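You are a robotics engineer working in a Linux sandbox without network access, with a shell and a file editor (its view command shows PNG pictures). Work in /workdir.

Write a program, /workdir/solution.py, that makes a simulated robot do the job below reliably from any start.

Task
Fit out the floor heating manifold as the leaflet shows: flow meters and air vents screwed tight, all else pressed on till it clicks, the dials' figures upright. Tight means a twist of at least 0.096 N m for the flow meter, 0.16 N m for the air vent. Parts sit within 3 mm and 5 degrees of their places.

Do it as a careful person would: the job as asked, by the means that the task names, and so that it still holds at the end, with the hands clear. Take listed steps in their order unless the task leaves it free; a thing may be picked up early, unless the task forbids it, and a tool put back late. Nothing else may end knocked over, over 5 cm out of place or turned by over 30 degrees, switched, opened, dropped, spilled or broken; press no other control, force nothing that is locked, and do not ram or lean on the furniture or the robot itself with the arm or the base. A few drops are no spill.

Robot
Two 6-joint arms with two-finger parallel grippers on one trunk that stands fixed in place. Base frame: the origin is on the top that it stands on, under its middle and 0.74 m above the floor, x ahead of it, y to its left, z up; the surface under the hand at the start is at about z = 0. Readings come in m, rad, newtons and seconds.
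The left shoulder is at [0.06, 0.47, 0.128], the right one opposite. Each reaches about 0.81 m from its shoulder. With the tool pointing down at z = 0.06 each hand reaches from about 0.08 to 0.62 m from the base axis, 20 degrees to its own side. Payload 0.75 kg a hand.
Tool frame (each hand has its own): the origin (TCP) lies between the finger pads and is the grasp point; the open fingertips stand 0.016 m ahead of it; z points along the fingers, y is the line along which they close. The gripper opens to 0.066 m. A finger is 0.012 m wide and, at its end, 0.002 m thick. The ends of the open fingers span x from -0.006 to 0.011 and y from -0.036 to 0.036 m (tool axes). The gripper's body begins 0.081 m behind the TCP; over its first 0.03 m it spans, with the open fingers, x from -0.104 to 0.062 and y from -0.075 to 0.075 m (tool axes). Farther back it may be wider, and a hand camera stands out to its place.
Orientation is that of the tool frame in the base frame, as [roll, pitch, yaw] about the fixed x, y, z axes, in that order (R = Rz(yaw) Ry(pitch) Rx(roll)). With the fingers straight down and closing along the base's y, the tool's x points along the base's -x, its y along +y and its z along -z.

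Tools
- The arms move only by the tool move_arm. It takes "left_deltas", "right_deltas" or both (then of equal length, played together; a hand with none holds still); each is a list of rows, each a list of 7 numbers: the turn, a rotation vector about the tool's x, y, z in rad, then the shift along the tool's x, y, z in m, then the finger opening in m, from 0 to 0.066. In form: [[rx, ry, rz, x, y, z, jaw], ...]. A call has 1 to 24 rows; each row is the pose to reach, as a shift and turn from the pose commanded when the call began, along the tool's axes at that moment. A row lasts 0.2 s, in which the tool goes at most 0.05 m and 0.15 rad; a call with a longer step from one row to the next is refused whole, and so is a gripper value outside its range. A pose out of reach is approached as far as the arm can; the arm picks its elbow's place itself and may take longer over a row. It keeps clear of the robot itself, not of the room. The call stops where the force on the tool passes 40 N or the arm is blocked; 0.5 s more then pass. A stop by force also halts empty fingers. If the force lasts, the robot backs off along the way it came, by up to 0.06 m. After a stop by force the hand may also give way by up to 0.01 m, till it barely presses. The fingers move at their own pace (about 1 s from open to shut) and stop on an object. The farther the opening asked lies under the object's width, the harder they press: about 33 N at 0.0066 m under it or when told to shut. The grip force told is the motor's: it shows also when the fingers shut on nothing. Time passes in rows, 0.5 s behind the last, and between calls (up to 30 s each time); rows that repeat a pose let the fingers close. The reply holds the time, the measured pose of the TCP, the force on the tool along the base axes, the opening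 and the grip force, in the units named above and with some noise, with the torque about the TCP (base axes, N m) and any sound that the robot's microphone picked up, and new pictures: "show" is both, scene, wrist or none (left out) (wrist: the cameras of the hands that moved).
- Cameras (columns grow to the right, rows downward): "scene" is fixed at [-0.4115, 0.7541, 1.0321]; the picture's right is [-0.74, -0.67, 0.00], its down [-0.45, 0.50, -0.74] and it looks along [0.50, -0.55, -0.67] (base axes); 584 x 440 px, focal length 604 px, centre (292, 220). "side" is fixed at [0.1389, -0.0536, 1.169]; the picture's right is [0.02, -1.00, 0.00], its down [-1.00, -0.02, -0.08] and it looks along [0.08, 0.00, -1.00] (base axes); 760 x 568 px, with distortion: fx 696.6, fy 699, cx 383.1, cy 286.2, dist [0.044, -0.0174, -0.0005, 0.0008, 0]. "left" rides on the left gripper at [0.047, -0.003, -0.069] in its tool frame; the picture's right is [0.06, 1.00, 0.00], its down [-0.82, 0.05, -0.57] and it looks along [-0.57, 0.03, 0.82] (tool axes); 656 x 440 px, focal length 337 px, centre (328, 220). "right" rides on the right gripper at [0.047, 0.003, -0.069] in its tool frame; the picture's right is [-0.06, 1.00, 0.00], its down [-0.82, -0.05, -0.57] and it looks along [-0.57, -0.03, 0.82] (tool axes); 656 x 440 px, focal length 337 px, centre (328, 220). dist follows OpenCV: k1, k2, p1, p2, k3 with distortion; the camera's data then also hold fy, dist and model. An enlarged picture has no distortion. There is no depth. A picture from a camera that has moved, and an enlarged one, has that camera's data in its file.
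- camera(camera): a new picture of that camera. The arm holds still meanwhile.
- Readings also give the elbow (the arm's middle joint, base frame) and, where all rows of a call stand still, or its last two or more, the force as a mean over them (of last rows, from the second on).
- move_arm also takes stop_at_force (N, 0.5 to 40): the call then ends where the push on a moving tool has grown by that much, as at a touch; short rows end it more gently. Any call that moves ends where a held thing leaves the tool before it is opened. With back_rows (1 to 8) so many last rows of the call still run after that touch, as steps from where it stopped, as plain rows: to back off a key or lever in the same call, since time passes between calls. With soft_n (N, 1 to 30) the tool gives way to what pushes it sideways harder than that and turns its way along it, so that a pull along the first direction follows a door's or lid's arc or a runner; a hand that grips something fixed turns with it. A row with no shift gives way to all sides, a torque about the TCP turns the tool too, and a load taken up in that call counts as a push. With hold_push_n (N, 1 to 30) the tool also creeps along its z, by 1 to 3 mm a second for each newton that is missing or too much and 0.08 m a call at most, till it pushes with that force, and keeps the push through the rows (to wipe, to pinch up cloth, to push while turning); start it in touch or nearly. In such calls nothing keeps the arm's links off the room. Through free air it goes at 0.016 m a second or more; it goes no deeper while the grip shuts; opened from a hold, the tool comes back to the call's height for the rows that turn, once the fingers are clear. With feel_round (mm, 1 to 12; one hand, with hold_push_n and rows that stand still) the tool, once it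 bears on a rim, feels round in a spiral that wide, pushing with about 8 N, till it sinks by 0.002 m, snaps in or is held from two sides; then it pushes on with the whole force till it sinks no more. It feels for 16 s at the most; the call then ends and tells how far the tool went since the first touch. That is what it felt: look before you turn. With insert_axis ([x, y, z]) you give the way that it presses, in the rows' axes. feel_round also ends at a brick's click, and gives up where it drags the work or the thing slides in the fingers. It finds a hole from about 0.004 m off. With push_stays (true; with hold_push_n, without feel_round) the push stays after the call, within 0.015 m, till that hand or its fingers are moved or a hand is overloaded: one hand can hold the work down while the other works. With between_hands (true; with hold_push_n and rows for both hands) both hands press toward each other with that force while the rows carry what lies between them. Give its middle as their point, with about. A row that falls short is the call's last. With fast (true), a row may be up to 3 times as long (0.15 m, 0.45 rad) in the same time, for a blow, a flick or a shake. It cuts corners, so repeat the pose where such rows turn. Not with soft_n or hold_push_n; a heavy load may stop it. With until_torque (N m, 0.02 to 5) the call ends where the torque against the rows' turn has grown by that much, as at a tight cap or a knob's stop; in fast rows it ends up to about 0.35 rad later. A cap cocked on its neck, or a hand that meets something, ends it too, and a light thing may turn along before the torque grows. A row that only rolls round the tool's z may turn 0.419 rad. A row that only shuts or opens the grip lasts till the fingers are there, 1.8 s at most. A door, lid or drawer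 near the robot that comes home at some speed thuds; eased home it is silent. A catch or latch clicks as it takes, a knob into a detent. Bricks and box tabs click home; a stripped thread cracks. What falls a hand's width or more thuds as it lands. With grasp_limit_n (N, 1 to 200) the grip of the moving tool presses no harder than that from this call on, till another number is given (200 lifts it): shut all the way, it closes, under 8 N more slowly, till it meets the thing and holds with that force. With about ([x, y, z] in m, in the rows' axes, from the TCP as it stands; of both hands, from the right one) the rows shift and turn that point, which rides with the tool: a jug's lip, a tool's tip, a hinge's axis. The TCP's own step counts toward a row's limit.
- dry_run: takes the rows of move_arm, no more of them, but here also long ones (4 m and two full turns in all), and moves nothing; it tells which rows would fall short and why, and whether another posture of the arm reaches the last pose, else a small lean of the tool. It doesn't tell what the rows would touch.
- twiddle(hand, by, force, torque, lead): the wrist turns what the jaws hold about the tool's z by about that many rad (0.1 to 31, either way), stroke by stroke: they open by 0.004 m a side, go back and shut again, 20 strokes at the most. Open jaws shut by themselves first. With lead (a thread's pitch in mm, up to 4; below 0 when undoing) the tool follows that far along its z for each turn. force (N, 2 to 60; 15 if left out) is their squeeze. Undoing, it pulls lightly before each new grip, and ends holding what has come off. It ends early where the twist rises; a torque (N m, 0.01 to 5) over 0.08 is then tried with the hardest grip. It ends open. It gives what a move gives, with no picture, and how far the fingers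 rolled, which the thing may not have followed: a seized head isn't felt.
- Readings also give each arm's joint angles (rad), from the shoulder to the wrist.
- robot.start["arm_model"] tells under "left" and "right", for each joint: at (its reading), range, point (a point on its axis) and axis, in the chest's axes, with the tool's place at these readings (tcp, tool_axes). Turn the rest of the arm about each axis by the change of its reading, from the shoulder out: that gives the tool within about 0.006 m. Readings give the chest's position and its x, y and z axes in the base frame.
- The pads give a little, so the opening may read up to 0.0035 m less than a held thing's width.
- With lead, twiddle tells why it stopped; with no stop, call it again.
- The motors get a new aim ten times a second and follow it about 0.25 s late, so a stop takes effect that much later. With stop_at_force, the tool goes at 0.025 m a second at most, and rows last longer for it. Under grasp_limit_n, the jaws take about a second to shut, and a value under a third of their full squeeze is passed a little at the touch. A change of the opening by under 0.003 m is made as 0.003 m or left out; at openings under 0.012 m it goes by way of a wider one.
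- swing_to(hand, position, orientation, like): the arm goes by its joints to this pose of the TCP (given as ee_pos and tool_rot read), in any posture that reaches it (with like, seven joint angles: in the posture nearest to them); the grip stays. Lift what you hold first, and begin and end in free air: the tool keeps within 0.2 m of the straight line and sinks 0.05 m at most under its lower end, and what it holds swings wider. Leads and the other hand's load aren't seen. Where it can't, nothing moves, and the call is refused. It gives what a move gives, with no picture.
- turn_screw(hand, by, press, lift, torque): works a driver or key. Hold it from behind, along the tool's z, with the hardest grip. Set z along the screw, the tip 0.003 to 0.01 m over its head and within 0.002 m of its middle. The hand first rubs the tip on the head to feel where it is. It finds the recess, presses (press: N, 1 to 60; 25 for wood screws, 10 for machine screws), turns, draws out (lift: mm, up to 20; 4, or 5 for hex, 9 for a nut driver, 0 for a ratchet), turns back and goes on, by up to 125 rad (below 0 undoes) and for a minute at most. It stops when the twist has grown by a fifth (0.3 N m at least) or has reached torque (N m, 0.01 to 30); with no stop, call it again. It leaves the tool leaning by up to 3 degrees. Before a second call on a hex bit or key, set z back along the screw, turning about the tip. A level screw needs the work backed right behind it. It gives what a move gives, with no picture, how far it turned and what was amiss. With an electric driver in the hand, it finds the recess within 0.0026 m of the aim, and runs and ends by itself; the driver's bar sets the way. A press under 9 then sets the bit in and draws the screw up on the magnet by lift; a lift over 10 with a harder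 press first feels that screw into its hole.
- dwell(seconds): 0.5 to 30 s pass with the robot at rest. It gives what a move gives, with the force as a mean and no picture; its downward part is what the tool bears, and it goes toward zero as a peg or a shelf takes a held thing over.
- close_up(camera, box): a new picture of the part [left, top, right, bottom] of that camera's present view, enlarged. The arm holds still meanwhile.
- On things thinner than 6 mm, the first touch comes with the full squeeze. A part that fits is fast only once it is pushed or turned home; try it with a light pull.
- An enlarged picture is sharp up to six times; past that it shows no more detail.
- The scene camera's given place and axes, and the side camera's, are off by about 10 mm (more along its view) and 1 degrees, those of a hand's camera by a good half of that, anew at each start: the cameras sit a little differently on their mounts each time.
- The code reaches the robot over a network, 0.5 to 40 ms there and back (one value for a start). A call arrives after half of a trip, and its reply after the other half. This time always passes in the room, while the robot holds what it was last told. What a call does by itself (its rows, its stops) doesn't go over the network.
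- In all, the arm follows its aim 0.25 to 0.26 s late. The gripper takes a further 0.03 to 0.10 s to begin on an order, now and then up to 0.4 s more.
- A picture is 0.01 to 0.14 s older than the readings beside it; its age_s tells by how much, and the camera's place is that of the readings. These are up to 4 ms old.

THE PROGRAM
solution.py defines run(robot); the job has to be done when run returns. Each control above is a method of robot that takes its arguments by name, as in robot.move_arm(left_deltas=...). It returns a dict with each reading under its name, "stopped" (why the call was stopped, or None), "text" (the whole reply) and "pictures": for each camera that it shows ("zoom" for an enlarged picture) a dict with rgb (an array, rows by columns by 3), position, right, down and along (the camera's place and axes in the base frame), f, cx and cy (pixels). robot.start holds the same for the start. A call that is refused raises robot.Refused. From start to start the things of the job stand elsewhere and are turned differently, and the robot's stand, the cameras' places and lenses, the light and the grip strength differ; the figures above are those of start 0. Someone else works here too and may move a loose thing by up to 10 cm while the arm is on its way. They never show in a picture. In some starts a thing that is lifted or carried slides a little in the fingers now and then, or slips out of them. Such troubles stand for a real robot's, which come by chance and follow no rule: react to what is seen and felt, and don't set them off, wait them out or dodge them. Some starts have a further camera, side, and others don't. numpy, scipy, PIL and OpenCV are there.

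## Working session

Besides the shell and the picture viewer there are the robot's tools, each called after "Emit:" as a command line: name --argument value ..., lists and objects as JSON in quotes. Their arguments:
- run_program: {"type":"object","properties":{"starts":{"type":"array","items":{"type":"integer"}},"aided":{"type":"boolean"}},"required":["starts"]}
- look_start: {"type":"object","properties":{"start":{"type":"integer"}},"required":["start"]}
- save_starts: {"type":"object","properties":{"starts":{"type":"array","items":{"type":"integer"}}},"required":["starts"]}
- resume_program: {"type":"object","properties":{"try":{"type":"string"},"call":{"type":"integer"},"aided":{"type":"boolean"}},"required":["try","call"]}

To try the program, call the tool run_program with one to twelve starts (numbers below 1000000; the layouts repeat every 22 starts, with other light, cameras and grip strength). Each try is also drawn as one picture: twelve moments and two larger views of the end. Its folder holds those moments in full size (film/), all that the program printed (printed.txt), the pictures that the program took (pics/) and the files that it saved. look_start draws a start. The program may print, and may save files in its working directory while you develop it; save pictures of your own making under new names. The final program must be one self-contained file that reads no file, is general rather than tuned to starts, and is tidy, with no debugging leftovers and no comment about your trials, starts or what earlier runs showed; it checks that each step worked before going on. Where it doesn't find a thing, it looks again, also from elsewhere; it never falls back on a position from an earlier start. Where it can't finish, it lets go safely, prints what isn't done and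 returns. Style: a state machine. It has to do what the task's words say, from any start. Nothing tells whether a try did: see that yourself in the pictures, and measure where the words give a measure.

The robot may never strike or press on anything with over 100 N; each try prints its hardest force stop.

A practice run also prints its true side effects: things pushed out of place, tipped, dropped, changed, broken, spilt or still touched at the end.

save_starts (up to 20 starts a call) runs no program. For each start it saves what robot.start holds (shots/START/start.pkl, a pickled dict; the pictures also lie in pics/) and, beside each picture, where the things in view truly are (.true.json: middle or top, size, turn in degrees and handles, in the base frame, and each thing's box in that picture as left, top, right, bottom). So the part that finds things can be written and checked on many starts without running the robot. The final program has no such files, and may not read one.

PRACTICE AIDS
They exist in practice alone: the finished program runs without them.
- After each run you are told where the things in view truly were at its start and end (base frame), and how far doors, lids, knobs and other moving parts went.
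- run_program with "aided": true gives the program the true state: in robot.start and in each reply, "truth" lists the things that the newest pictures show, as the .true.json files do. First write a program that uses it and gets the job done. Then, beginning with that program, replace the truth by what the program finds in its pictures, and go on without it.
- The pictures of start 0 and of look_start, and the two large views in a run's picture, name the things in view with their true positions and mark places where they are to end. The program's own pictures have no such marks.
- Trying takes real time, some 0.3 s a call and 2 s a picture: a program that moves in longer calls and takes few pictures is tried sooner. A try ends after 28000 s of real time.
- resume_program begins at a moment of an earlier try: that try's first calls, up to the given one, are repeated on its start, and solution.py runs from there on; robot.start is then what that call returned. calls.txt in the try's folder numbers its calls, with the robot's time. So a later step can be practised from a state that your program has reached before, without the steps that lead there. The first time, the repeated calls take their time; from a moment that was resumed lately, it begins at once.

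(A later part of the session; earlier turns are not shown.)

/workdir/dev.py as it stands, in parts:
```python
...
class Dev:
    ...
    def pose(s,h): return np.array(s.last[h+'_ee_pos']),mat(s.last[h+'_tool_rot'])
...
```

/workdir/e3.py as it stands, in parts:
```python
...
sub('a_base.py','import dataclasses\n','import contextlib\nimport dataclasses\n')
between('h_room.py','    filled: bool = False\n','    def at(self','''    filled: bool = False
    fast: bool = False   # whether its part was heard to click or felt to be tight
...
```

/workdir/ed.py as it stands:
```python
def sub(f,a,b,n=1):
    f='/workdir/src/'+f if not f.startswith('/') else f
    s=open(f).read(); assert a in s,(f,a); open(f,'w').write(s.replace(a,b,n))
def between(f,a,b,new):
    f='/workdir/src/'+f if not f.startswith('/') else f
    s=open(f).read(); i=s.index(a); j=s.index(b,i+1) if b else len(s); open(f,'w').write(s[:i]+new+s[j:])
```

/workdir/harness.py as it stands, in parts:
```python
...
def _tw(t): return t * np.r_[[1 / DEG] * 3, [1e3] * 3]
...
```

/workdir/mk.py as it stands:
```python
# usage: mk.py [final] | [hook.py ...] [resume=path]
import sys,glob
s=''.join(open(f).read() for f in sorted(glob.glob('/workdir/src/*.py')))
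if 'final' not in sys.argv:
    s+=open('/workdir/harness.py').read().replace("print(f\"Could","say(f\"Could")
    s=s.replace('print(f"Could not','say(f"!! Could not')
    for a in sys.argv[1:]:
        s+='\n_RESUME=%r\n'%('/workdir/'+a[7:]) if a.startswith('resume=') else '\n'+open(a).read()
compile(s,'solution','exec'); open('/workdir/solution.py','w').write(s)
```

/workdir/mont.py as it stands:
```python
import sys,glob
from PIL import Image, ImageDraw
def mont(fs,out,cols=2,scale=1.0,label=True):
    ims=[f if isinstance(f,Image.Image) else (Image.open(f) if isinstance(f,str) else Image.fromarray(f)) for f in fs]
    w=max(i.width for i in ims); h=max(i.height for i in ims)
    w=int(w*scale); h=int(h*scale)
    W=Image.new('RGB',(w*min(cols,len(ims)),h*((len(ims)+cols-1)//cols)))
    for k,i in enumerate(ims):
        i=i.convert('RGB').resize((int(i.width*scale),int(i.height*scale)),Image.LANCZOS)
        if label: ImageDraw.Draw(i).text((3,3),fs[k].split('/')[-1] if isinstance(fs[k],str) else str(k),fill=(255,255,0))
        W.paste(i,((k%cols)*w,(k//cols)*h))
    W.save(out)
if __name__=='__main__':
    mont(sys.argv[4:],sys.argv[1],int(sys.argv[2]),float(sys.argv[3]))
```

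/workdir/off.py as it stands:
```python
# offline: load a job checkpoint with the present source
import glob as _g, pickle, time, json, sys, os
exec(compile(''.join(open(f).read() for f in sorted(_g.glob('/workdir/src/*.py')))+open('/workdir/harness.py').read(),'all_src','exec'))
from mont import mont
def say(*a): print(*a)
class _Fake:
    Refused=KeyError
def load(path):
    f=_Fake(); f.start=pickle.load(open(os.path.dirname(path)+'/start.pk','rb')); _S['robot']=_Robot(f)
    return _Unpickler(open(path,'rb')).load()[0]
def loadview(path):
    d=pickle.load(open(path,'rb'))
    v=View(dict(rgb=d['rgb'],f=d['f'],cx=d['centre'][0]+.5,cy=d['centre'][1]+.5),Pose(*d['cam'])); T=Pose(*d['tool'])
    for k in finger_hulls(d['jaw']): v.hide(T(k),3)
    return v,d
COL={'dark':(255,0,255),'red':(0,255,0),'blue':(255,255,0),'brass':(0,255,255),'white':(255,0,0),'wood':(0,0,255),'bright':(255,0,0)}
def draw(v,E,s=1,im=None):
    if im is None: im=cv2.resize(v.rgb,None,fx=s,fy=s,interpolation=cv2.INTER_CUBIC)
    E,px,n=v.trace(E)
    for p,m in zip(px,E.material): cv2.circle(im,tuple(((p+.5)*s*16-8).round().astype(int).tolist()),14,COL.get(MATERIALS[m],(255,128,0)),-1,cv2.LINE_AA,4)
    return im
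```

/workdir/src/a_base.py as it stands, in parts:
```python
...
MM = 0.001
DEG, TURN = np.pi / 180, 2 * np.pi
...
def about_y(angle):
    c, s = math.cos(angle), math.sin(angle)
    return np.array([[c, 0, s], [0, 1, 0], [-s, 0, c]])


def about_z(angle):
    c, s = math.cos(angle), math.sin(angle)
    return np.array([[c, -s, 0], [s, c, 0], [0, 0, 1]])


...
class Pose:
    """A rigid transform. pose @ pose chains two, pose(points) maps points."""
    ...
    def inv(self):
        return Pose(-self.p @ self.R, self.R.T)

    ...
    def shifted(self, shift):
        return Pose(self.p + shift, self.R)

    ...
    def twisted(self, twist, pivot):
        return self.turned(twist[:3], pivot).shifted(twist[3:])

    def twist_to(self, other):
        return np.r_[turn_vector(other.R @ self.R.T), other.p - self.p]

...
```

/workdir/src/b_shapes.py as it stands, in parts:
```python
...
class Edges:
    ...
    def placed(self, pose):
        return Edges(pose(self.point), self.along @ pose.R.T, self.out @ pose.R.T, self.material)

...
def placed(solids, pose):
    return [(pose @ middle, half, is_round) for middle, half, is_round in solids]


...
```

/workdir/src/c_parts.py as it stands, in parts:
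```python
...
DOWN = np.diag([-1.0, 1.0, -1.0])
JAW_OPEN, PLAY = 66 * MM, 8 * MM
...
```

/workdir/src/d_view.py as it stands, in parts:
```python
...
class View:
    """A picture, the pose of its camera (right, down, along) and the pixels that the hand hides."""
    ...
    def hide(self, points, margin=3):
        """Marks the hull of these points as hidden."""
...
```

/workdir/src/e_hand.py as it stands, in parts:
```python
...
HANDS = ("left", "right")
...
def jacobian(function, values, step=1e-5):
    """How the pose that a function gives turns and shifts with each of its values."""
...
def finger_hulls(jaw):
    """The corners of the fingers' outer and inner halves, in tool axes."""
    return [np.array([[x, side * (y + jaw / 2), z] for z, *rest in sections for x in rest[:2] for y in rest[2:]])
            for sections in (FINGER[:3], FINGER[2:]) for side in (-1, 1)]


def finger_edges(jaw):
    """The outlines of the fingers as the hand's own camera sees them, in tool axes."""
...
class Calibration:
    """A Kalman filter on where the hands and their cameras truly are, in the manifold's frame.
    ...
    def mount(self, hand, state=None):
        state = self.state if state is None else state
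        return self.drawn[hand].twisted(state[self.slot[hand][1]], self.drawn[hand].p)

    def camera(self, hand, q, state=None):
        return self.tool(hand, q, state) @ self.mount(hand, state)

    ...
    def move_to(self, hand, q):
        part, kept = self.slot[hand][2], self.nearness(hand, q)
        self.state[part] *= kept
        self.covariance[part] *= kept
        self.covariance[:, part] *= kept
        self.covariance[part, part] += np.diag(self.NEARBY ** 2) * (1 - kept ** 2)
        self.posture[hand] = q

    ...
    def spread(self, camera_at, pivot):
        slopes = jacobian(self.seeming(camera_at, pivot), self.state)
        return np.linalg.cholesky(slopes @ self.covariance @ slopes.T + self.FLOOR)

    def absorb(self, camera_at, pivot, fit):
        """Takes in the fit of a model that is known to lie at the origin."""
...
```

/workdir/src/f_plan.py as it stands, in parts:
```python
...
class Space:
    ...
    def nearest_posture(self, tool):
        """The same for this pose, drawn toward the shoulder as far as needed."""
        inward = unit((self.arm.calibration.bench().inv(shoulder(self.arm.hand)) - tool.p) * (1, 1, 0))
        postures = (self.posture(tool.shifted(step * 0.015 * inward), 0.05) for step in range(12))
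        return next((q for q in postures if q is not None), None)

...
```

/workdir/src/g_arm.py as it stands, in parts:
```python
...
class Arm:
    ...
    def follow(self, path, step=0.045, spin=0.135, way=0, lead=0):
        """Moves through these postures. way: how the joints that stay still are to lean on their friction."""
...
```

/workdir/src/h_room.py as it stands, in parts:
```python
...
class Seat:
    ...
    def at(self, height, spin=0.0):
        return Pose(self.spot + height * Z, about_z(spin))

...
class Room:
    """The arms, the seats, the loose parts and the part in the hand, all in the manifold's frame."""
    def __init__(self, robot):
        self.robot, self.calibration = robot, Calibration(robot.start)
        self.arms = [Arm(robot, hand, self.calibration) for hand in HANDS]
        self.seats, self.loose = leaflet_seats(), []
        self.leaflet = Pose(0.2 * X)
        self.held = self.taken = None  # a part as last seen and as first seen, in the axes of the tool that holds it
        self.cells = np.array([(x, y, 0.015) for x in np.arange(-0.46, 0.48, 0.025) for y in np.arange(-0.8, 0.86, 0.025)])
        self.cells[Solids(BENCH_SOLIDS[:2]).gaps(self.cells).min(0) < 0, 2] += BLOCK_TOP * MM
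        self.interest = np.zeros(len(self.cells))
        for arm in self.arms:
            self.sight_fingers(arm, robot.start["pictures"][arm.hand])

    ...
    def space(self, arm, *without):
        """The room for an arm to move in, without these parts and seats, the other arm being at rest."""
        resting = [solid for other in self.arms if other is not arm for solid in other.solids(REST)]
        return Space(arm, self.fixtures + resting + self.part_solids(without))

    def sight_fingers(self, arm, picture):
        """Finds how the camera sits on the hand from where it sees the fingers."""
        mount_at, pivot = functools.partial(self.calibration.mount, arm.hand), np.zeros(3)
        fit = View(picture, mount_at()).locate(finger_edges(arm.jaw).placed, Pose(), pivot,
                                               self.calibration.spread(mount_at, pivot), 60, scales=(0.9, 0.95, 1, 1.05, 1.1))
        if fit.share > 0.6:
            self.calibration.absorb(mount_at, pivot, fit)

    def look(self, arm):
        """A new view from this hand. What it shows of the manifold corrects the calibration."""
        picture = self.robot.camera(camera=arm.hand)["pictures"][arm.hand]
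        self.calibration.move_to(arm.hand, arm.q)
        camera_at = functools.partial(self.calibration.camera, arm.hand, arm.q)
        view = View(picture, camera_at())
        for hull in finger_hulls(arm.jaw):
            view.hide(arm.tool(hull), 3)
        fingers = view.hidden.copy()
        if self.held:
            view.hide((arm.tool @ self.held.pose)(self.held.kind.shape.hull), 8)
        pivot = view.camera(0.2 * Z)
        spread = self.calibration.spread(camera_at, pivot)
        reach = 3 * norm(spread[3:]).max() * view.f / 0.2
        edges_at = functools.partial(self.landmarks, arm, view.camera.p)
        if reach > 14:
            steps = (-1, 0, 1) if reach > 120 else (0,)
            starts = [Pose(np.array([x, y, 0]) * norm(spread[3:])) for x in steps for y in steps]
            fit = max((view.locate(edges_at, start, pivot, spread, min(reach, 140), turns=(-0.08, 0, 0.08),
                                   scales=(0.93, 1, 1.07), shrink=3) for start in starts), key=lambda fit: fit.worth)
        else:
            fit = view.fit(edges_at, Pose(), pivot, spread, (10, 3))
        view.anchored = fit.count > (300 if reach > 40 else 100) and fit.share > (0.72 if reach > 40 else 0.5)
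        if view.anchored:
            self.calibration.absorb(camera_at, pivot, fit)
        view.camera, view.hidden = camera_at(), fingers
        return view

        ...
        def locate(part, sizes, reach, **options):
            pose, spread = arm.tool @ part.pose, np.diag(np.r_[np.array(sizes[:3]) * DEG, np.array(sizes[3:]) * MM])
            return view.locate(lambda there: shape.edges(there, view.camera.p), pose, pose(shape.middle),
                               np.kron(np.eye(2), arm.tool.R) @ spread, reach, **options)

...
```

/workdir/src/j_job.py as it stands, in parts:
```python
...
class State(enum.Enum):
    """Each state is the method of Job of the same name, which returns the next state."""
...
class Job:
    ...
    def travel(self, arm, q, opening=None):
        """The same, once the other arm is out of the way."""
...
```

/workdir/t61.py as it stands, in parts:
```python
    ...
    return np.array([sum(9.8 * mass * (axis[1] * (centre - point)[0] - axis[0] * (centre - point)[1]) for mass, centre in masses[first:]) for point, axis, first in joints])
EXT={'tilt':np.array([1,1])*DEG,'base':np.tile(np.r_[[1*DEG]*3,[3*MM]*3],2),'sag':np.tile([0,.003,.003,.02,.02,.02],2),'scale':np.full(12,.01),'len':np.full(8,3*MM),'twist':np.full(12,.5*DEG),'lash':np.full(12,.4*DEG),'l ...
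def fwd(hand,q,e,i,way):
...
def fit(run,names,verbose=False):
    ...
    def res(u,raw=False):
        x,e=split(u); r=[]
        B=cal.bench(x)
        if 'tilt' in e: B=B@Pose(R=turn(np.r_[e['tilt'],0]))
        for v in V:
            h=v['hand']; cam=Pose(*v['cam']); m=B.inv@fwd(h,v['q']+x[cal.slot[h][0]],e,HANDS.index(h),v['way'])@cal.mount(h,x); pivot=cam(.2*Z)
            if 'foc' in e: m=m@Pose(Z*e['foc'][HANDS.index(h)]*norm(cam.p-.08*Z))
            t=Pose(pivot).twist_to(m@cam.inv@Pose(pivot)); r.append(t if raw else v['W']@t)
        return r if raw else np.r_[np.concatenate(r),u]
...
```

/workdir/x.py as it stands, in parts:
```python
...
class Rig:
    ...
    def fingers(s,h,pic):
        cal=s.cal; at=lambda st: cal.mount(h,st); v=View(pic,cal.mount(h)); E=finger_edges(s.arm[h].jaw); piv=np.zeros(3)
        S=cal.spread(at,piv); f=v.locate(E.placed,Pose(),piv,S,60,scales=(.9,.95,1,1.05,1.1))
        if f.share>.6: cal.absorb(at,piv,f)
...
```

```bash
cd /workdir && python3 - <<'EOF'
s=open('t61.py').read()
s=s.replace("'foc':np.full(2,.01)}","'foc':np.full(2,.01),'z':np.array([.015]),'mount':np.tile(np.r_[[1*DEG]*3,[8*MM]*3],2)}")
s=s.replace("        if 'tilt' in e:","        if 'z' in e: B=B.shifted(e['z'][0]*Z)\n        if 'tilt' in e:")
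s=s.replace("@cal.mount(h,x); pivot","@cal.mount(h,x).twisted(e['mount'][6*HANDS.index(h):][:6] if 'mount' in e else np.zeros(6),cal.drawn[h].p); pivot")
open('t61.py','w').write(s)
EOF
python3 t61.py lash,z,tilt & python3 t61.py lash,mount,tilt > /tmp/b.txt; wait; cat /tmp/b.txt; python3 - <<'EOF'
import json,glob
for s in (4,8,3,20,17,6,2,10,0):
    f=glob.glob('/workdir/shots/%d/**/*.true.json'%s,recursive=True)[0]
    t=json.load(open(f)); t=t if isinstance(t,list) else t.get('things',t)
    print(s,str(t)[:420])
EOF
```

```text
runs/028_start4 {'lash': [-0.07, 0.03, 0.34, -0.41, -0.09, -0.02, -0.14, 0.03, 0.02, -0.14, -0.2, -0.09], 'z': [-0.5], 'tilt': [-0.4, 0.5]}
runs/028_start8 {'lash': [-0.41, -0.38, -0.65, -0.23, -0.52, -2.06, -0.17, -0.29, -0.07, -0.42, -0.5, -1.06], 'z': [0.16], 'tilt': [-0.43, -0.18]}
runs/028_start3 {'lash': [-0.75, -0.27, -0.45, -0.2, -0.44, -1.3, -0.26, -0.31, -0.44, -0.32, -0.43, -0.92], 'z': [-0.27], 'tilt': [0.05, -0.42]}
runs/028_start20 {'lash': [-0.05, -0.07, -0.02, -0.05, -0.1, -0.34, -0.14, -0.06, -0.04, -0.03, -0.15, -0.26], 'z': [-0.2], 'tilt': [-0.12, 0.66]}
runs/028_start17 {'lash': [-0.06, -0.17, -0.26, -0.18, -0.16, -0.58, -0.14, -0.27, -0.23, 0.05, -0.22, -0.35], 'z': [0.06], 'tilt': [0.1, -0.09]}
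runs/028_start6 {'lash': [-0.03, 0.06, 0.01, 0.05, 0.09, 0.02, 0.1, -0.16, 0.08, -0.06, 0.14, 0.21], 'z': [0.03], 'tilt': [0.22, -0.35]}
runs/028_start2 {'lash': [-0.01, -0.12, -0.13, -0.03, -0.07, -0.03, -0.01, 0.02, 0.0, 0.02, -0.22, -0.0], 'z': [-0.01], 'tilt': [-0.0, -0.08]}
['lash', 'z', 'tilt'] ['3.24', '1.68', '1.07', '0.56', '0.84', '0.83', '0.22']
runs/028_start4 {'lash': [-0.03, -0.01, -0.0, -0.14, 0.02, -0.09, -0.1, 0.14, 0.12, -0.14, -0.21, -0.19], 'mount': [0.74, 0.04, 0.05, 0.4, -0.26, -0.98, 0.34, 0.23, 0.53, -0.14, 0.13, -0.01], 'tilt': [-0.09, 0.51]}
runs/028_start8 {'lash': [-0.48, -0.52, -0.64, -0.27, -0.58, -2.0, -0.21, -0.17, -0.3, -0.56, -0.35, -0.8], 'mount': [-0.29, -0.13, -0.24, 0.04, -0.11, -0.02, -0.02, 0.07, 0.16, -0.22, 0.06, -0.62], 'tilt': [-0.51, 0.12]}
runs/028_start3 {'lash': [-0.76, -0.3, -0.39, -0.21, -0.43, -1.29, -0.45, -0.29, -0.39, -0.15, -0.53, -0.96], 'mount': [-0.05, 0.04, -0.25, 0.03, -0.09, 0.16, -0.02, 0.17, 0.08, 0.01, -0.04, -0.77], 'tilt': [-0.2, -0.61]}
runs/028_start20 {'lash': [-0.02, -0.05, 0.04, -0.1, -0.06, -0.28, -0.22, -0.13, -0.08, 0.02, -0.04, -0.26], 'mount': [-0.5, -0.17, 0.05, 0.05, -0.11, 0.12, 0.07, 0.25, -0.3, -0.06, -0.01, -0.36], 'tilt': [-0.28, 0.53]}
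runs/028_start17 {'lash': [-0.04, -0.17, -0.25, -0.21, -0.17, -0.58, -0.15, -0.28, -0.23, -0.03, -0.13, -0.35], 'mount': [-0.25, -0.54, -0.36, -0.94, 0.79, 1.11, 0.15, 0.17, 0.02, -0.05, 0.13, 0.12], 'tilt': [0.09, -0.13]}
runs/028_start6 {'lash': [-0.01, 0.05, -0.02, 0.04, 0.07, 0.05, 0.09, -0.2, -0.01, -0.08, -0.16, 0.12], 'mount': [-0.29, -0.07, 0.4, 0.09, -0.08, 0.08, 0.29, -0.07, 0.03, 0.11, 0.1, 0.43], 'tilt': [0.26, -0.38]}
runs/028_start2 {'lash': [-0.02, -0.12, -0.11, -0.02, -0.06, -0.04, -0.03, -0.0, -0.01, 0.09, -0.24, 0.01], 'mount': [0.17, 0.02, 0.09, -0.0, 0.03, 0.0, 0.01, 0.17, 0.08, 0.01, 0.01, 0.04], 'tilt': [-0.02, -0.11]}
['lash', 'mount', 'tilt'] ['0.75', '1.39', '0.86', '0.45', '0.63', '0.67', '0.20']
4 [{'name': 'flow meter', 'centre': [0.008, 0.325, 0.011], 'size': [0.024, 0.024, 0.062], 'yaw': -150.0, 'tilt': 96, 'foot_top_z': [-0.007, 0.028], 'box': [204, 297, 235, 311]}, {'name': 'locking collar', 'centre': [0.207, -0.458, 0.008], 'size': [0.033, 0.033, 0.016], 'yaw': 112.0, 'tilt': 0, 'foot_top_z': [0.0, 0.016], 'box': [566, 449, 585, 467]}, {'name': 'adapter ring', 'centre': [0.162, -0.191, 0.006], 'size': [0
8 [{'name': 'flow meter', 'centre': [0.238, 0.311, 0.011], 'size': [0.024, 0.024, 0.062], 'yaw': 151.0, 'tilt': 96, 'foot_top_z': [-0.009, 0.031], 'box': [223, 338, 255, 351]}, {'name': 'locking collar', 'centre': [0.114, -0.184, 0.008], 'size': [0.033, 0.033, 0.016], 'yaw': -118.0, 'tilt': 0, 'foot_top_z': [0.0, 0.016], 'box': [485, 343, 503, 361]}, {'name': 'adapter ring', 'centre': [0.185, -0.155, 0.006], 'size': [0
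3 [{'name': 'flow meter', 'centre': [0.44, 0.086, 0.011], 'size': [0.024, 0.024, 0.062], 'yaw': -13.0, 'tilt': 96, 'foot_top_z': [-0.009, 0.031], 'box': [277, 232, 312, 246]}, {'name': 'locking collar', 'centre': [0.302, -0.321, 0.008], 'size': [0.033, 0.033, 0.016], 'yaw': -170.0, 'tilt': 0, 'foot_top_z': [0.0, 0.016], 'box': [523, 224, 543, 244]}, {'name': 'adapter ring', 'centre': [0.462, -0.11, 0.006], 'size': [0.0
20 [{'name': 'flow meter', 'centre': [0.23, 0.039, 0.011], 'size': [0.024, 0.024, 0.062], 'yaw': -176.0, 'tilt': 96, 'foot_top_z': [-0.007, 0.028], 'box': [268, 322, 299, 334]}, {'name': 'locking collar', 'centre': [0.205, -0.494, 0.008], 'size': [0.033, 0.033, 0.016], 'yaw': 36.0, 'tilt': 0, 'foot_top_z': [0.0, 0.016], 'box': [527, 255, 544, 271]}, {'name': 'adapter ring', 'centre': [0.197, -0.592, 0.006], 'size': [0.0
17 [{'name': 'flow meter', 'centre': [0.28, 0.248, 0.011], 'size': [0.024, 0.024, 0.062], 'yaw': 53.0, 'tilt': 96, 'foot_top_z': [-0.007, 0.028], 'box': [325, 294, 337, 321]}, {'name': 'locking collar', 'centre': [0.503, -0.021, 0.008], 'size': [0.033, 0.033, 0.016], 'yaw': 42.0, 'tilt': 0, 'foot_top_z': [0.0, 0.016], 'box': [379, 168, 393, 184]}, {'name': 'adapter ring', 'centre': [0.22, -0.259, 0.006], 'size': [0.036,
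6 [{'name': 'flow meter', 'centre': [0.198, 0.059, 0.011], 'size': [0.024, 0.024, 0.062], 'yaw': -73.0, 'tilt': 96, 'foot_top_z': [-0.007, 0.028], 'box': [245, 305, 271, 335]}, {'name': 'locking collar', 'centre': [0.196, -0.082, 0.008], 'size': [0.033, 0.033, 0.016], 'yaw': -175.0, 'tilt': 0, 'foot_top_z': [0.0, 0.016], 'box': [312, 346, 330, 365]}, {'name': 'adapter ring', 'centre': [0.514, -0.287, 0.006], 'size': [0
2 [{'name': 'flow meter', 'centre': [0.232, -0.095, 0.011], 'size': [0.024, 0.024, 0.062], 'yaw': -168.0, 'tilt': 96, 'foot_top_z': [-0.007, 0.028], 'box': [372, 317, 406, 333]}, {'name': 'locking collar', 'centre': [0.661, -0.338, 0.008], 'size': [0.033, 0.033, 0.016], 'yaw': -58.0, 'tilt': 0, 'foot_top_z': [0.0, 0.016], 'box': [426, 80, 442, 99]}, {'name': 'adapter ring', 'centre': [0.433, -0.395, 0.006], 'size': [0.
10 [{'name': 'flow meter', 'centre': [0.166, -0.031, 0.011], 'size': [0.024, 0.024, 0.062], 'yaw': 95.0, 'tilt': 96, 'foot_top_z': [-0.007, 0.028], 'box': [341, 347, 365, 375]}, {'name': 'locking collar', 'centre': [0.24, -0.124, 0.008], 'size': [0.033, 0.033, 0.016], 'yaw': -43.0, 'tilt': 0, 'foot_top_z': [0.0, 0.016], 'box': [380, 308, 396, 324]}, {'name': 'adapter ring', 'centre': [0.108, -0.284, 0.006], 'size': [0.0
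0 [{'name': 'flow meter', 'centre': [0.203, 0.189, 0.011], 'size': [0.024, 0.024, 0.062], 'yaw': 111.0, 'tilt': 96, 'foot_top_z': [-0.007, 0.028], 'box': [222, 289, 237, 326]}, {'name': 'locking collar', 'centre': [0.432, -0.198, 0.008], 'size': [0.033, 0.033, 0.016], 'yaw': -36.0, 'tilt': 0, 'foot_top_z': [0.0, 0.016], 'box': [454, 166, 474, 187]}, {'name': 'adapter ring', 'centre': [0.2, -0.521, 0.006], 'size': [0.03
```

```bash
cd /workdir && cat > t63.py <<'EOF'
exec(open('off.py').read())
ims=[]
for a in sys.argv[1:]:
    st=pickle.load(open('shots/%s/start.pkl'%a if a.isdigit() else a+'/start.pk','rb'))
    for hand in HANDS:
        cal=Calibration(st); at=functools.partial(cal.mount,hand); v=View(st['pictures'][hand],at()); E=finger_edges(st[hand+'_opening'])
        f=v.locate(E.placed,Pose(),np.zeros(3),cal.spread(at,np.zeros(3)),60,scales=(0.9,0.95,1,1.05,1.1))
        cal.absorb(at,np.zeros(3),f); k=cal.slot[hand][1]
        print(a,hand,'%.2f %d'%(f.share,f.count),_tw(cal.state[k]),'sd',_tw(np.sqrt(np.diag(cal.covariance)[k])).round(2).tolist())
        ims.append(draw(v,E.placed(f.pose))[180:])
mont(ims[:8],'v/a.png',2,1.2)
EOF
python3 t63.py runs/028_start{4,17,8,2,3,6,0,21,20,19,7,10}
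```

```text
runs/028_start4 left 0.74 109 [-1.   0.2  0.6  7.6  2.8 -2.5] sd [0.28, 0.24, 0.21, 0.32, 0.61, 0.42]
runs/028_start4 right 0.91 108 [-0.3  0.2  0.2  5.2  1.9 -0.2] sd [0.24, 0.23, 0.19, 0.28, 0.51, 0.35]
runs/028_start17 left 0.56 104 [ 0.1 -0.6 -0.1 -6.6  7.   0.8] sd [0.27, 0.26, 0.17, 0.32, 0.5, 0.39]
runs/028_start17 right 0.92 103 [ 0.  -0.2  0.3 -3.4  2.3  2.4] sd [0.22, 0.23, 0.15, 0.27, 0.42, 0.3]
runs/028_start8 left 1.00 102 [ 0.3 -0.3 -0.4 -0.2 -2.8  5.8] sd [0.22, 0.23, 0.16, 0.27, 0.44, 0.3]
runs/028_start8 right 0.94 112 [ 0.3 -0.2 -0.1  3.6 -0.4 -8.2] sd [0.24, 0.21, 0.17, 0.29, 0.52, 0.32]
runs/028_start2 left 0.99 108 [-0.3 -0.3  0.   1.2  3.3 -1.1] sd [0.23, 0.21, 0.16, 0.27, 0.48, 0.3]
runs/028_start2 right 0.96 110 [ 0.2 -0.5 -0.1 -1.7  2.  -7.8] sd [0.23, 0.21, 0.15, 0.28, 0.48, 0.31]
runs/028_start3 left 1.00 108 [ 0.3 -0.  -0.2  1.1 -3.4 -1.7] sd [0.23, 0.22, 0.16, 0.28, 0.48, 0.31]
runs/028_start3 right 0.91 108 [-0.3 -0.3  0.4  1.2 -3.1 -3.1] sd [0.23, 0.23, 0.17, 0.28, 0.49, 0.32]
runs/028_start6 left 0.96 112 [ 0.2  0.4 -0.2  7.2 -0.2 -2.6] sd [0.23, 0.22, 0.19, 0.28, 0.53, 0.33]
runs/028_start6 right 0.97 107 [-0.7  0.3  0.4  4.4  1.7  1.1] sd [0.22, 0.22, 0.18, 0.27, 0.49, 0.31]
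runs/028_start0 left 1.00 99 [-0.2  0.1  0.1 -0.3 -7.3 11.6] sd [0.21, 0.23, 0.17, 0.25, 0.42, 0.31]
runs/028_start0 right 0.91 103 [-0.1 -0.9  0.1 -4.3  0.8  1.9] sd [0.22, 0.23, 0.15, 0.27, 0.42, 0.3]
runs/028_start21 left 1.00 102 [ 0.5 -0.1 -0.1  1.2 -4.6  8.9] sd [0.22, 0.23, 0.18, 0.26, 0.45, 0.31]
runs/028_start21 right 0.98 106 [-0.1 -0.4  0.1  0.4 -0.9 -0.8] sd [0.22, 0.22, 0.16, 0.27, 0.46, 0.3]
runs/028_start20 left 1.00 111 [ 0.  -0.1 -0.2  6.6  0.4 -3.6] sd [0.23, 0.22, 0.19, 0.29, 0.54, 0.33]
runs/028_start20 right 0.85 110 [ 0.3 -0.4 -0.1 -0.9  1.1 -7.4] sd [0.24, 0.23, 0.16, 0.3, 0.49, 0.32]
runs/028_start19 left 0.99 106 [-0.   0.1 -0.1  2.1 -1.1  1.3] sd [0.23, 0.22, 0.17, 0.28, 0.47, 0.31]
runs/028_start19 right 0.97 103 [-0.2 -0.2  0.3 -0.3 -1.2  3.1] sd [0.22, 0.23, 0.16, 0.27, 0.44, 0.3]
runs/028_start7 left 1.00 106 [ 0.2 -0.3 -0.1 -2.5 -1.6 -0.2] sd [0.22, 0.22, 0.15, 0.27, 0.44, 0.3]
runs/028_start7 right 0.92 108 [ 0.6 -0.4 -0.3 -1.1  6.5 -3.1] sd [0.23, 0.23, 0.16, 0.28, 0.47, 0.31]
runs/028_start10 left 1.00 105 [-0.3  0.4 -0.1  1.1  0.   2. ] sd [0.22, 0.23, 0.17, 0.28, 0.46, 0.31]
runs/028_start10 right 0.97 108 [-0.1  0.   0.2  6.1 -4.4 -1. ] sd [0.23, 0.23, 0.19, 0.28, 0.51, 0.33]
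```

View /workdir/v/a.png

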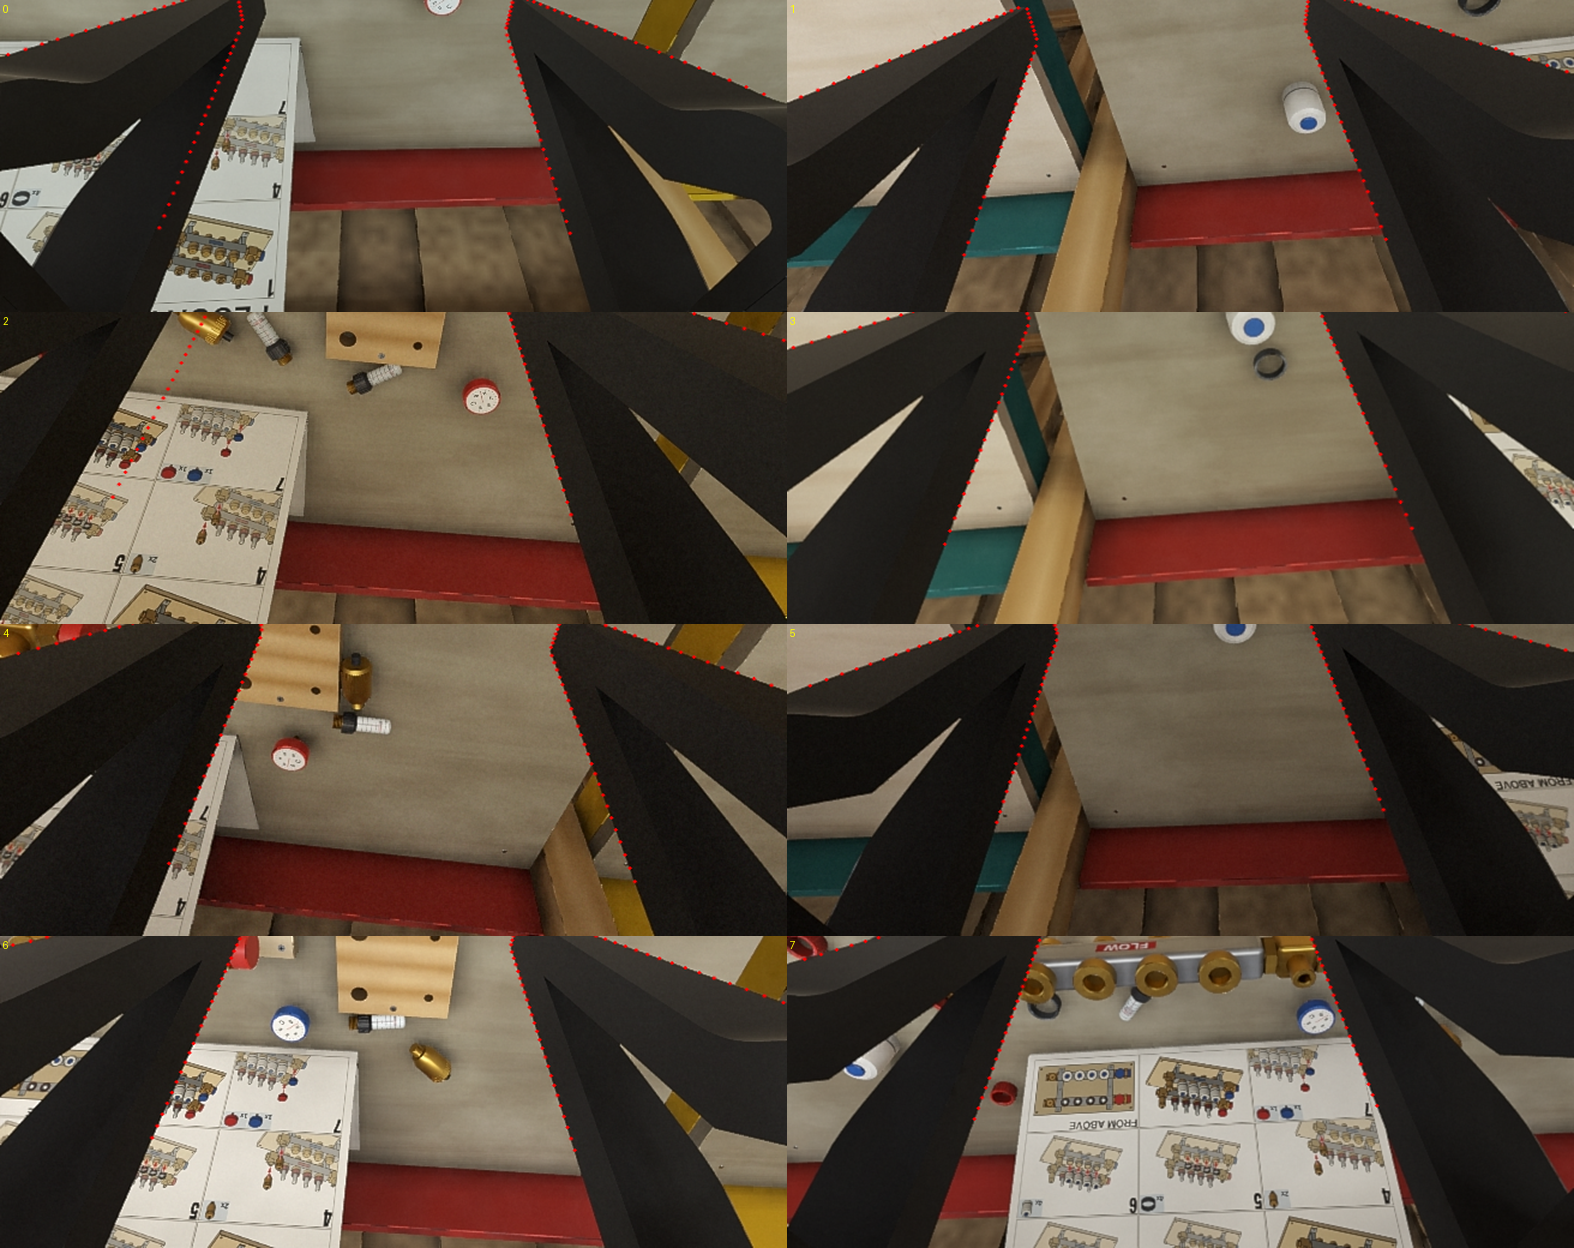

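```bash
cd /workdir && cp -r src src_bak2 && python3 - <<'EOF'
exec(open('ed.py').read())
between('h_room.py','    def sight_fingers(self','    def look(self','''    def sight_fingers(self, arm, picture):
        """Finds how the camera sits on the hand from where it sees the fingers."""
        mount_at, pivot = functools.partial(self.calibration.mount, arm.hand), np.zeros(3)
        view, spread = View(picture, mount_at()), self.calibration.spread(mount_at, pivot)
        fit = max((view.locate(finger_edges(arm.jaw).placed, Pose(depth * MM * Z), pivot, spread, 80, scales=(0.97, 1, 1.03))
                   for depth in range(-18, 19, 6)), key=lambda fit: fit.share)
        if fit.share > 0.8:
            self.calibration.absorb(mount_at, pivot, fit)
            self.sighted.add(arm.hand)

''')
sub('h_room.py','''        for arm in self.arms:
            self.sight_fingers(arm, robot''','''        self.sighted = set()  # the hands whose fingers have been found in their pictures
        for arm in self.arms:
            self.sight_fingers(arm, robot''')
sub('h_room.py','''        self.calibration.move_to(arm.hand, arm.q)
''','''        if arm.hand not in self.sighted and not self.held:
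            self.sight_fingers(arm, picture)
        self.calibration.move_to(arm.hand, arm.q)
''')
EOF
cat > t63.py <<'EOF'
exec(open('off.py').read())
_oa=Calibration.absorb
for a in sys.argv[1:]:
    f=_Fake(); f.start=pickle.load(open('shots/%s/start.pkl'%a if a.isdigit() else a+'/start.pk','rb'))
    got=[]
    def ab(s,at,p,fit): got.append('%.2f'%fit.share); _oa(s,at,p,fit)
    Calibration.absorb=ab; t=time.time()
    r=Room(f); print(a[-8:],got,*[_tw(r.calibration.state[r.calibration.slot[h][1]]) for h in HANDS],'%.1fs'%(time.time()-t))
EOF
python3 t63.py runs/028_start{4,17} $(seq 0 18) & python3 t63.py $(seq 19 39) > /tmp/b.txt; wait; cat /tmp/b.txt
cat > h_lash.py <<'EOF'
def _HOOK(job,state,nxt):
    room=job.room; out=[]
    for arm in room.arms[::-1][:1]:
        tool=Pose(np.array([-20,-20,230])*MM,about_z(25*DEG)@DOWN@about_y(10*DEG))
        q0=room.space(arm).nearest_posture(tool); job.travel(arm,q0,JAW_OPEN)
        for j in range(6):
            k=1 if j<3 else 1.6
            for d in (-1.5,1.2,.9,.7,.5,.3,0,-1.2,-.9,-.7,-.5,-.3,0):
                arm.follow([q0+np.eye(6)[j]*d*k*DEG])
                pic=room.robot.camera(camera=arm.hand)['pictures'][arm.hand]
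                v=View(pic,room.calibration.camera(arm.hand,arm.q))
                for hull in finger_hulls(arm.jaw): v.hide(arm.tool(hull),3)
                at=functools.partial(room.landmarks,arm,v.camera.p); pivot=v.camera(.2*Z)
                f=v.fit(at,Pose(),pivot,np.diag([2*DEG]*3+[8*MM]*3),(14,8,3,3)); cam=f.pose.inv@v.camera
                J=jacobian(lambda q:(lambda c:Pose(c(.2*Z),c.R))(room.calibration.camera(arm.hand,q)),arm.q)
                e=Pose(pivot,v.camera.R).twist_to(Pose(cam(.2*Z),cam.R))
                out.append((j,arm.q.copy(),arm.aim.copy(),e,J,f.information,f.share))
    _pk.dump(out,open('lash.pk','wb'))
    return State.END
EOF
python3 mk.py h_lash.py
```

```text
8_start4 ['1.00', '0.91'] [ -0.1   0.5  -0.   10.5   0.8 -11.7] [-0.2  0.3  0.2  5.1  1.9 -0.2] 0.3s
_start17 ['0.98', '0.92'] [-0.5 -1.1 -0.1 -9.7  9.1 11.2] [ 0.  -0.1  0.3 -3.4  2.3  2.3] 0.3s
0 ['1.00', '0.92'] [-0.1 -0.   0.1 -0.2 -7.3 11.7] [-0.1 -1.1  0.1 -4.   0.8  2. ] 0.3s
1 ['1.00', '0.92'] [-0.1 -0.3  0.1 -0.8 -0.5 -4.1] [-0.6 -0.1  0.3  3.2  1.1  2.7] 0.3s
2 ['0.99', '0.97'] [-0.3 -0.3  0.1  1.2  3.3 -1. ] [ 0.2 -0.4 -0.1 -1.9  1.9 -7.9] 0.3s
3 ['1.00', '0.91'] [ 0.4 -0.1 -0.2  1.2 -3.4 -1.6] [-0.3 -0.2  0.4  1.1 -3.1 -3.2] 0.3s
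4 ['1.00', '0.91'] [ -0.1   0.5  -0.   10.5   0.8 -11.7] [-0.2  0.3  0.2  5.1  1.9 -0.2] 0.3s
5 ['0.99', '1.00'] [ 0.3 -0.2 -0.1  2.1  0.8 -2.8] [ 0.5 -0.1 -0.2  3.1 -2.3  2.6] 0.3s
6 ['0.96', '0.97'] [ 0.2  0.5 -0.2  7.1 -0.2 -2.7] [-0.7  0.2  0.4  4.5  1.7  1.2] 0.3s
7 ['1.00', '0.92'] [ 0.2 -0.3 -0.1 -2.4 -1.6 -0.1] [ 0.6 -0.3 -0.3 -1.2  6.4 -3.2] 0.3s
8 ['1.00', '0.94'] [ 0.3 -0.5 -0.4 -0.  -2.9  5.9] [ 0.3 -0.1 -0.   3.5 -0.4 -8.3] 0.3s
9 ['0.98', '0.95'] [-0.2  0.  -0.1 -6.6  2.4  1.7] [ 0.  -0.   0.3 -0.1 -3.8 -4.2] 0.3s
10 ['1.00', '0.97'] [-0.3  0.2 -0.1  1.3 -0.   2.2] [-0.1 -0.1  0.2  6.2 -4.4 -0.9] 0.3s
11 ['1.00', '0.96'] [-0.4 -0.1  0.1  0.6  2.8  4. ] [-0.2  0.3  0.2  0.1  1.2  1.9] 0.3s
12 ['0.99', '0.94'] [-0.1 -0.2 -0.1  4.3 -0.7 -0.1] [ 0.2  0.   0.1  2.1 -0.2 -4.1] 0.3s
13 ['0.99', '0.91'] [ 0.  -0.1  0.  -1.2  4.3 -2.1] [ 0.  -0.6  0.  -3.1  1.4  9.9] 0.3s
14 ['1.00', '0.96'] [-0.4  0.3  0.3  6.9 -1.4  2.1] [-0.1 -0.3  0.2  1.9 -1.2 -2. ] 0.3s
15 ['1.00', '0.99'] [ 0.  -0.8 -0.1 -5.4 -0.4 13.9] [ 0.7 -0.5 -0.4 -0.6 -0.2 -0.7] 0.3s
16 ['1.00', '0.88'] [-0.1 -0.5 -0.1  0.4  1.7  3.2] [ 0.6 -0.4 -0.4 -3.3 -1.   9.7] 0.3s
17 ['0.98', '0.92'] [-0.5 -1.1 -0.1 -9.7  9.1 11.2] [ 0.  -0.1  0.3 -3.4  2.3  2.3] 0.3s
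18 ['0.97', '0.95'] [ 0.  -0.1 -0.2  2.4 -0.3  8.5] [-0.1 -0.3  0.1  2.5  3.1 -6.6] 0.3s
19 ['0.99', '0.97'] [-0.   0.1 -0.1  2.1 -1.   1.2] [-0.2 -0.3  0.3 -0.1 -1.1  3.2] 0.3s
20 ['1.00', '0.85'] [ 0.  -0.1 -0.2  6.5  0.4 -3.6] [ 0.3 -0.3 -0.1 -1.1  1.1 -7.5] 0.3s
21 ['1.00', '0.98'] [ 0.6 -0.4 -0.1  1.5 -4.5  9.2] [-0.1 -0.5  0.1  0.5 -0.8 -0.8] 0.3s
22 ['1.00', '0.96'] [ 0.  -0.1  0.1  3.3 -2.6 -3.1] [  0.4  -0.5  -0.2   5.1  -0.2 -12.1] 0.3s
23 ['1.00', '0.93'] [ 0.3 -0.3 -0.3 -1.6 -2.   7.8] [ 0.2 -0.3  0.1  1.2 -0.7 -6.8] 0.3s
24 ['1.00', '0.98'] [-0.2 -0.   0.  -3.5 -1.5  8.4] [-0.3 -0.1  0.  -1.2  2.1  4.9] 0.3s
25 ['0.97', '0.91'] [-0.1 -0.4  0.1 -3.7 -1.1  9.6] [-0.2 -0.5  0.3 -3.7  1.9  0.5] 0.3s
26 ['0.99', '0.85'] [-0.2 -0.3 -0.  -3.3  1.   2.8] [ 0.8 -0.2 -0.4 -1.7 -0.1  3.2] 0.3s
27 ['0.99', '0.98'] [-0.2 -0.5  0.2  2.7 -3.3 -1.5] [ 0.2 -0.  -0.2  3.4 -1.3 -0.3] 0.3s
28 ['1.00', '0.99'] [-0.2 -0.4  0.2  2.1 -1.1  4.6] [ 0.  -0.1 -0.2  1.1  5.5 -6.2] 0.3s
29 ['0.99', '0.93'] [-0.1 -0.4 -0.  -1.7 -3.2  9.1] [ 0.1 -0.4  0.2 -0.7 -4.8 -0.7] 0.3s
30 ['0.98', '0.95'] [-0.4 -0.2  0.2  3.1 -4.  -3. ] [-0.3 -0.3  0.2 -1.9  1.3  4.5] 0.3s
31 ['0.98', '0.94'] [ 0.3  0.2 -0.2  3.1  0.1  1.5] [ 0.  -0.3  0.1  2.  -4.7  3.1] 0.3s
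32 ['1.00', '0.88'] [  0.1   0.1   0.2   6.6 -11.7  -7.8] [-0.2 -0.2  0.1 -1.9  5.  10. ] 0.3s
33 ['1.00', '0.96'] [ 0.3 -0.6 -0.   3.5 -2.2  3.8] [ 0.  -0.3 -0.  -6.2 -1.8  0.9] 0.3s
34 ['0.99', '0.91'] [-0.3  0.4  0.1 10.3 -0.8 -8.6] [ 0.2  0.3 -0.1  7.2  2.8 -0.6] 0.3s
35 ['0.98', '0.98'] [-0.5 -0.1  0.  -4.4  8.1  3.1] [ 0.1 -0.1 -0.3  0.7  6.4 -6.9] 0.3s
36 ['1.00', '0.95'] [ 0.2 -0.  -0.1 -3.3 -4.   1. ] [-0.2 -0.7  0.1 -3.2  1.5 -1.7] 0.3s
37 ['0.99', '0.93'] [ 0.3 -0.3 -0.4  6.4  4.2  1.2] [ 0.1  0.2  0.1  0.7 -1.4 -1.7] 0.3s
38 ['0.97', '0.89'] [ 0.3 -0.2 -0.3  0.   3.2  0.8] [ 0.5  0.4 -0.2 -1.6  0.2  0.9] 0.3s
39 ['1.00', '0.92'] [ 0.  -0.5 -0.2  2.6  3.5 -2.9] [-0.2  0.4  0.1  5.6 -3.6 -4.8] 0.3s
```

Emit:
run_program --starts '[8,3]' --aided true

```text
start 8: the program ran to its end; ended at 107 s after 174 calls; force stops 0; side effects: none; picture: runs/029_start8/film.png
truly, at the start (base frame, m): flow meter middle [0.238, 0.311, 0.011], turned 151.0 degrees; locking collar middle [0.114, -0.184, 0.008], turned -118.0 degrees; adapter ring middle [0.185, -0.155, 0.006], turned 154.0 degrees; valve actuator middle [0.146, -0.337, 0.026], turned -67.0 degrees; flow meter middle [0.41, 0.203, 0.011], turned 66.0 degrees; locking collar middle [0.337, -0.435, 0.008], turned 175.0 degrees; adapter ring middle [0.155, 0.047, 0.006], turned -176.0 degrees; valve actuator middle [0.439, -0.435, 0.026], turned 141.0 degrees; flow meter middle [0.256, -0.016, 0.02], turned -153.0 degrees; locking collar middle [0.549, -0.089, 0.008], turned 109.0 degrees; adapter ring middle [0.326, -0.37, 0.006], turned 19.0 degrees; valve actuator middle [0.537, -0.24, 0.026], turned -180.0 degrees; flow meter middle [0.544, 0.359, 0.011], turned 16.0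 degrees; locking collar middle [0.305, -0.289, 0.008], turned 35.0 degrees; adapter ring middle [0.192, -0.233, 0.006], turned 155.0 degrees; valve actuator middle [0.452, -0.322, 0.026], turned -47.0 degrees
truly, at the end (base frame, m): flow meter middle [0.238, 0.311, 0.011], turned 151.0 degrees; locking collar middle [0.114, -0.184, 0.008], turned -118.0 degrees; adapter ring middle [0.185, -0.155, 0.006], turned 154.0 degrees; valve actuator middle [0.146, -0.337, 0.026], turned -67.0 degrees; flow meter middle [0.41, 0.203, 0.011], turned 66.0 degrees; locking collar middle [0.337, -0.435, 0.008], turned 175.0 degrees; adapter ring middle [0.155, 0.047, 0.006], turned -176.0 degrees; valve actuator middle [0.439, -0.435, 0.026], turned 141.0 degrees; flow meter middle [0.256, -0.016, 0.02], turned -153.0 degrees; locking collar middle [0.549, -0.089, 0.008], turned 109.0 degrees; adapter ring middle [0.326, -0.37, 0.006], turned 19.0 degrees; valve actuator middle [0.537, -0.24, 0.026], turned -180.0 degrees; flow meter middle [0.544, 0.359, 0.011], turned 16.0 degrees; locking collar middle [0.305, -0.289, 0.008], turned 35.0 degrees; adapter ring middle [0.192, -0.233, 0.006], turned 155.0 degrees; valve actuator middle [0.452, -0.322, 0.026], turned -47.0 degrees

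start 3: the program ran to its end; ended at 107 s after 174 calls; force stops 0; side effects: none; picture: runs/029_start3/film.png
truly, at the start (base frame, m): flow meter middle [0.44, 0.086, 0.011], turned -13.0 degrees; locking collar middle [0.302, -0.321, 0.008], turned -170.0 degrees; adapter ring middle [0.462, -0.11, 0.006], turned 163.0 degrees; valve actuator middle [0.117, -0.164, 0.026], turned -53.0 degrees; flow meter middle [0.53, 0.269, 0.011], turned -70.0 degrees; locking collar middle [0.259, -0.423, 0.008], turned -54.0 degrees; adapter ring middle [0.1, -0.285, 0.006], turned 122.0 degrees; valve actuator middle [0.321, -0.241, 0.026], turned -123.0 degrees; flow meter middle [0.183, 0.09, 0.011], turned 145.0 degrees; locking collar middle [0.393, -0.286, 0.008], turned 81.0 degrees; adapter ring middle [0.232, -0.255, 0.006], turned 175.0 degrees; valve actuator middle [0.472, -0.318, 0.026], turned -67.0 degrees; flow meter middle [0.506, 0.155, 0.011], turned 97.0 degrees; locking collar middle [0.461, -0.178, 0.008], turned 91.0 degrees; adapter ring middle [0.521, -0.238, 0.006], turned -70.0 degrees; valve actuator middle [0.477, -0.455, 0.026], turned 76.0 degrees
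truly, at the end (base frame, m): flow meter middle [0.44, 0.086, 0.011], turned -13.0 degrees; locking collar middle [0.302, -0.321, 0.008], turned -170.0 degrees; adapter ring middle [0.462, -0.11, 0.006], turned 163.0 degrees; valve actuator middle [0.117, -0.164, 0.026], turned -53.0 degrees; flow meter middle [0.53, 0.269, 0.011], turned -70.0 degrees; locking collar middle [0.259, -0.423, 0.008], turned -54.0 degrees; adapter ring middle [0.1, -0.285, 0.006], turned 122.0 degrees; valve actuator middle [0.321, -0.241, 0.026], turned -123.0 degrees; flow meter middle [0.183, 0.09, 0.011], turned 145.0 degrees; locking collar middle [0.393, -0.286, 0.008], turned 81.0 degrees; adapter ring middle [0.232, -0.255, 0.006], turned 175.0 degrees; valve actuator middle [0.472, -0.318, 0.026], turned -67.0 degrees; flow meter middle [0.506, 0.155, 0.011], turned 97.0 degrees; locking collar middle [0.461, -0.178, 0.008], turned 91.0 degrees; adapter ring middle [0.521, -0.238, 0.006], turned -70.0 degrees; valve actuator middle [0.477, -0.455, 0.026], turned 76.0 degrees
```

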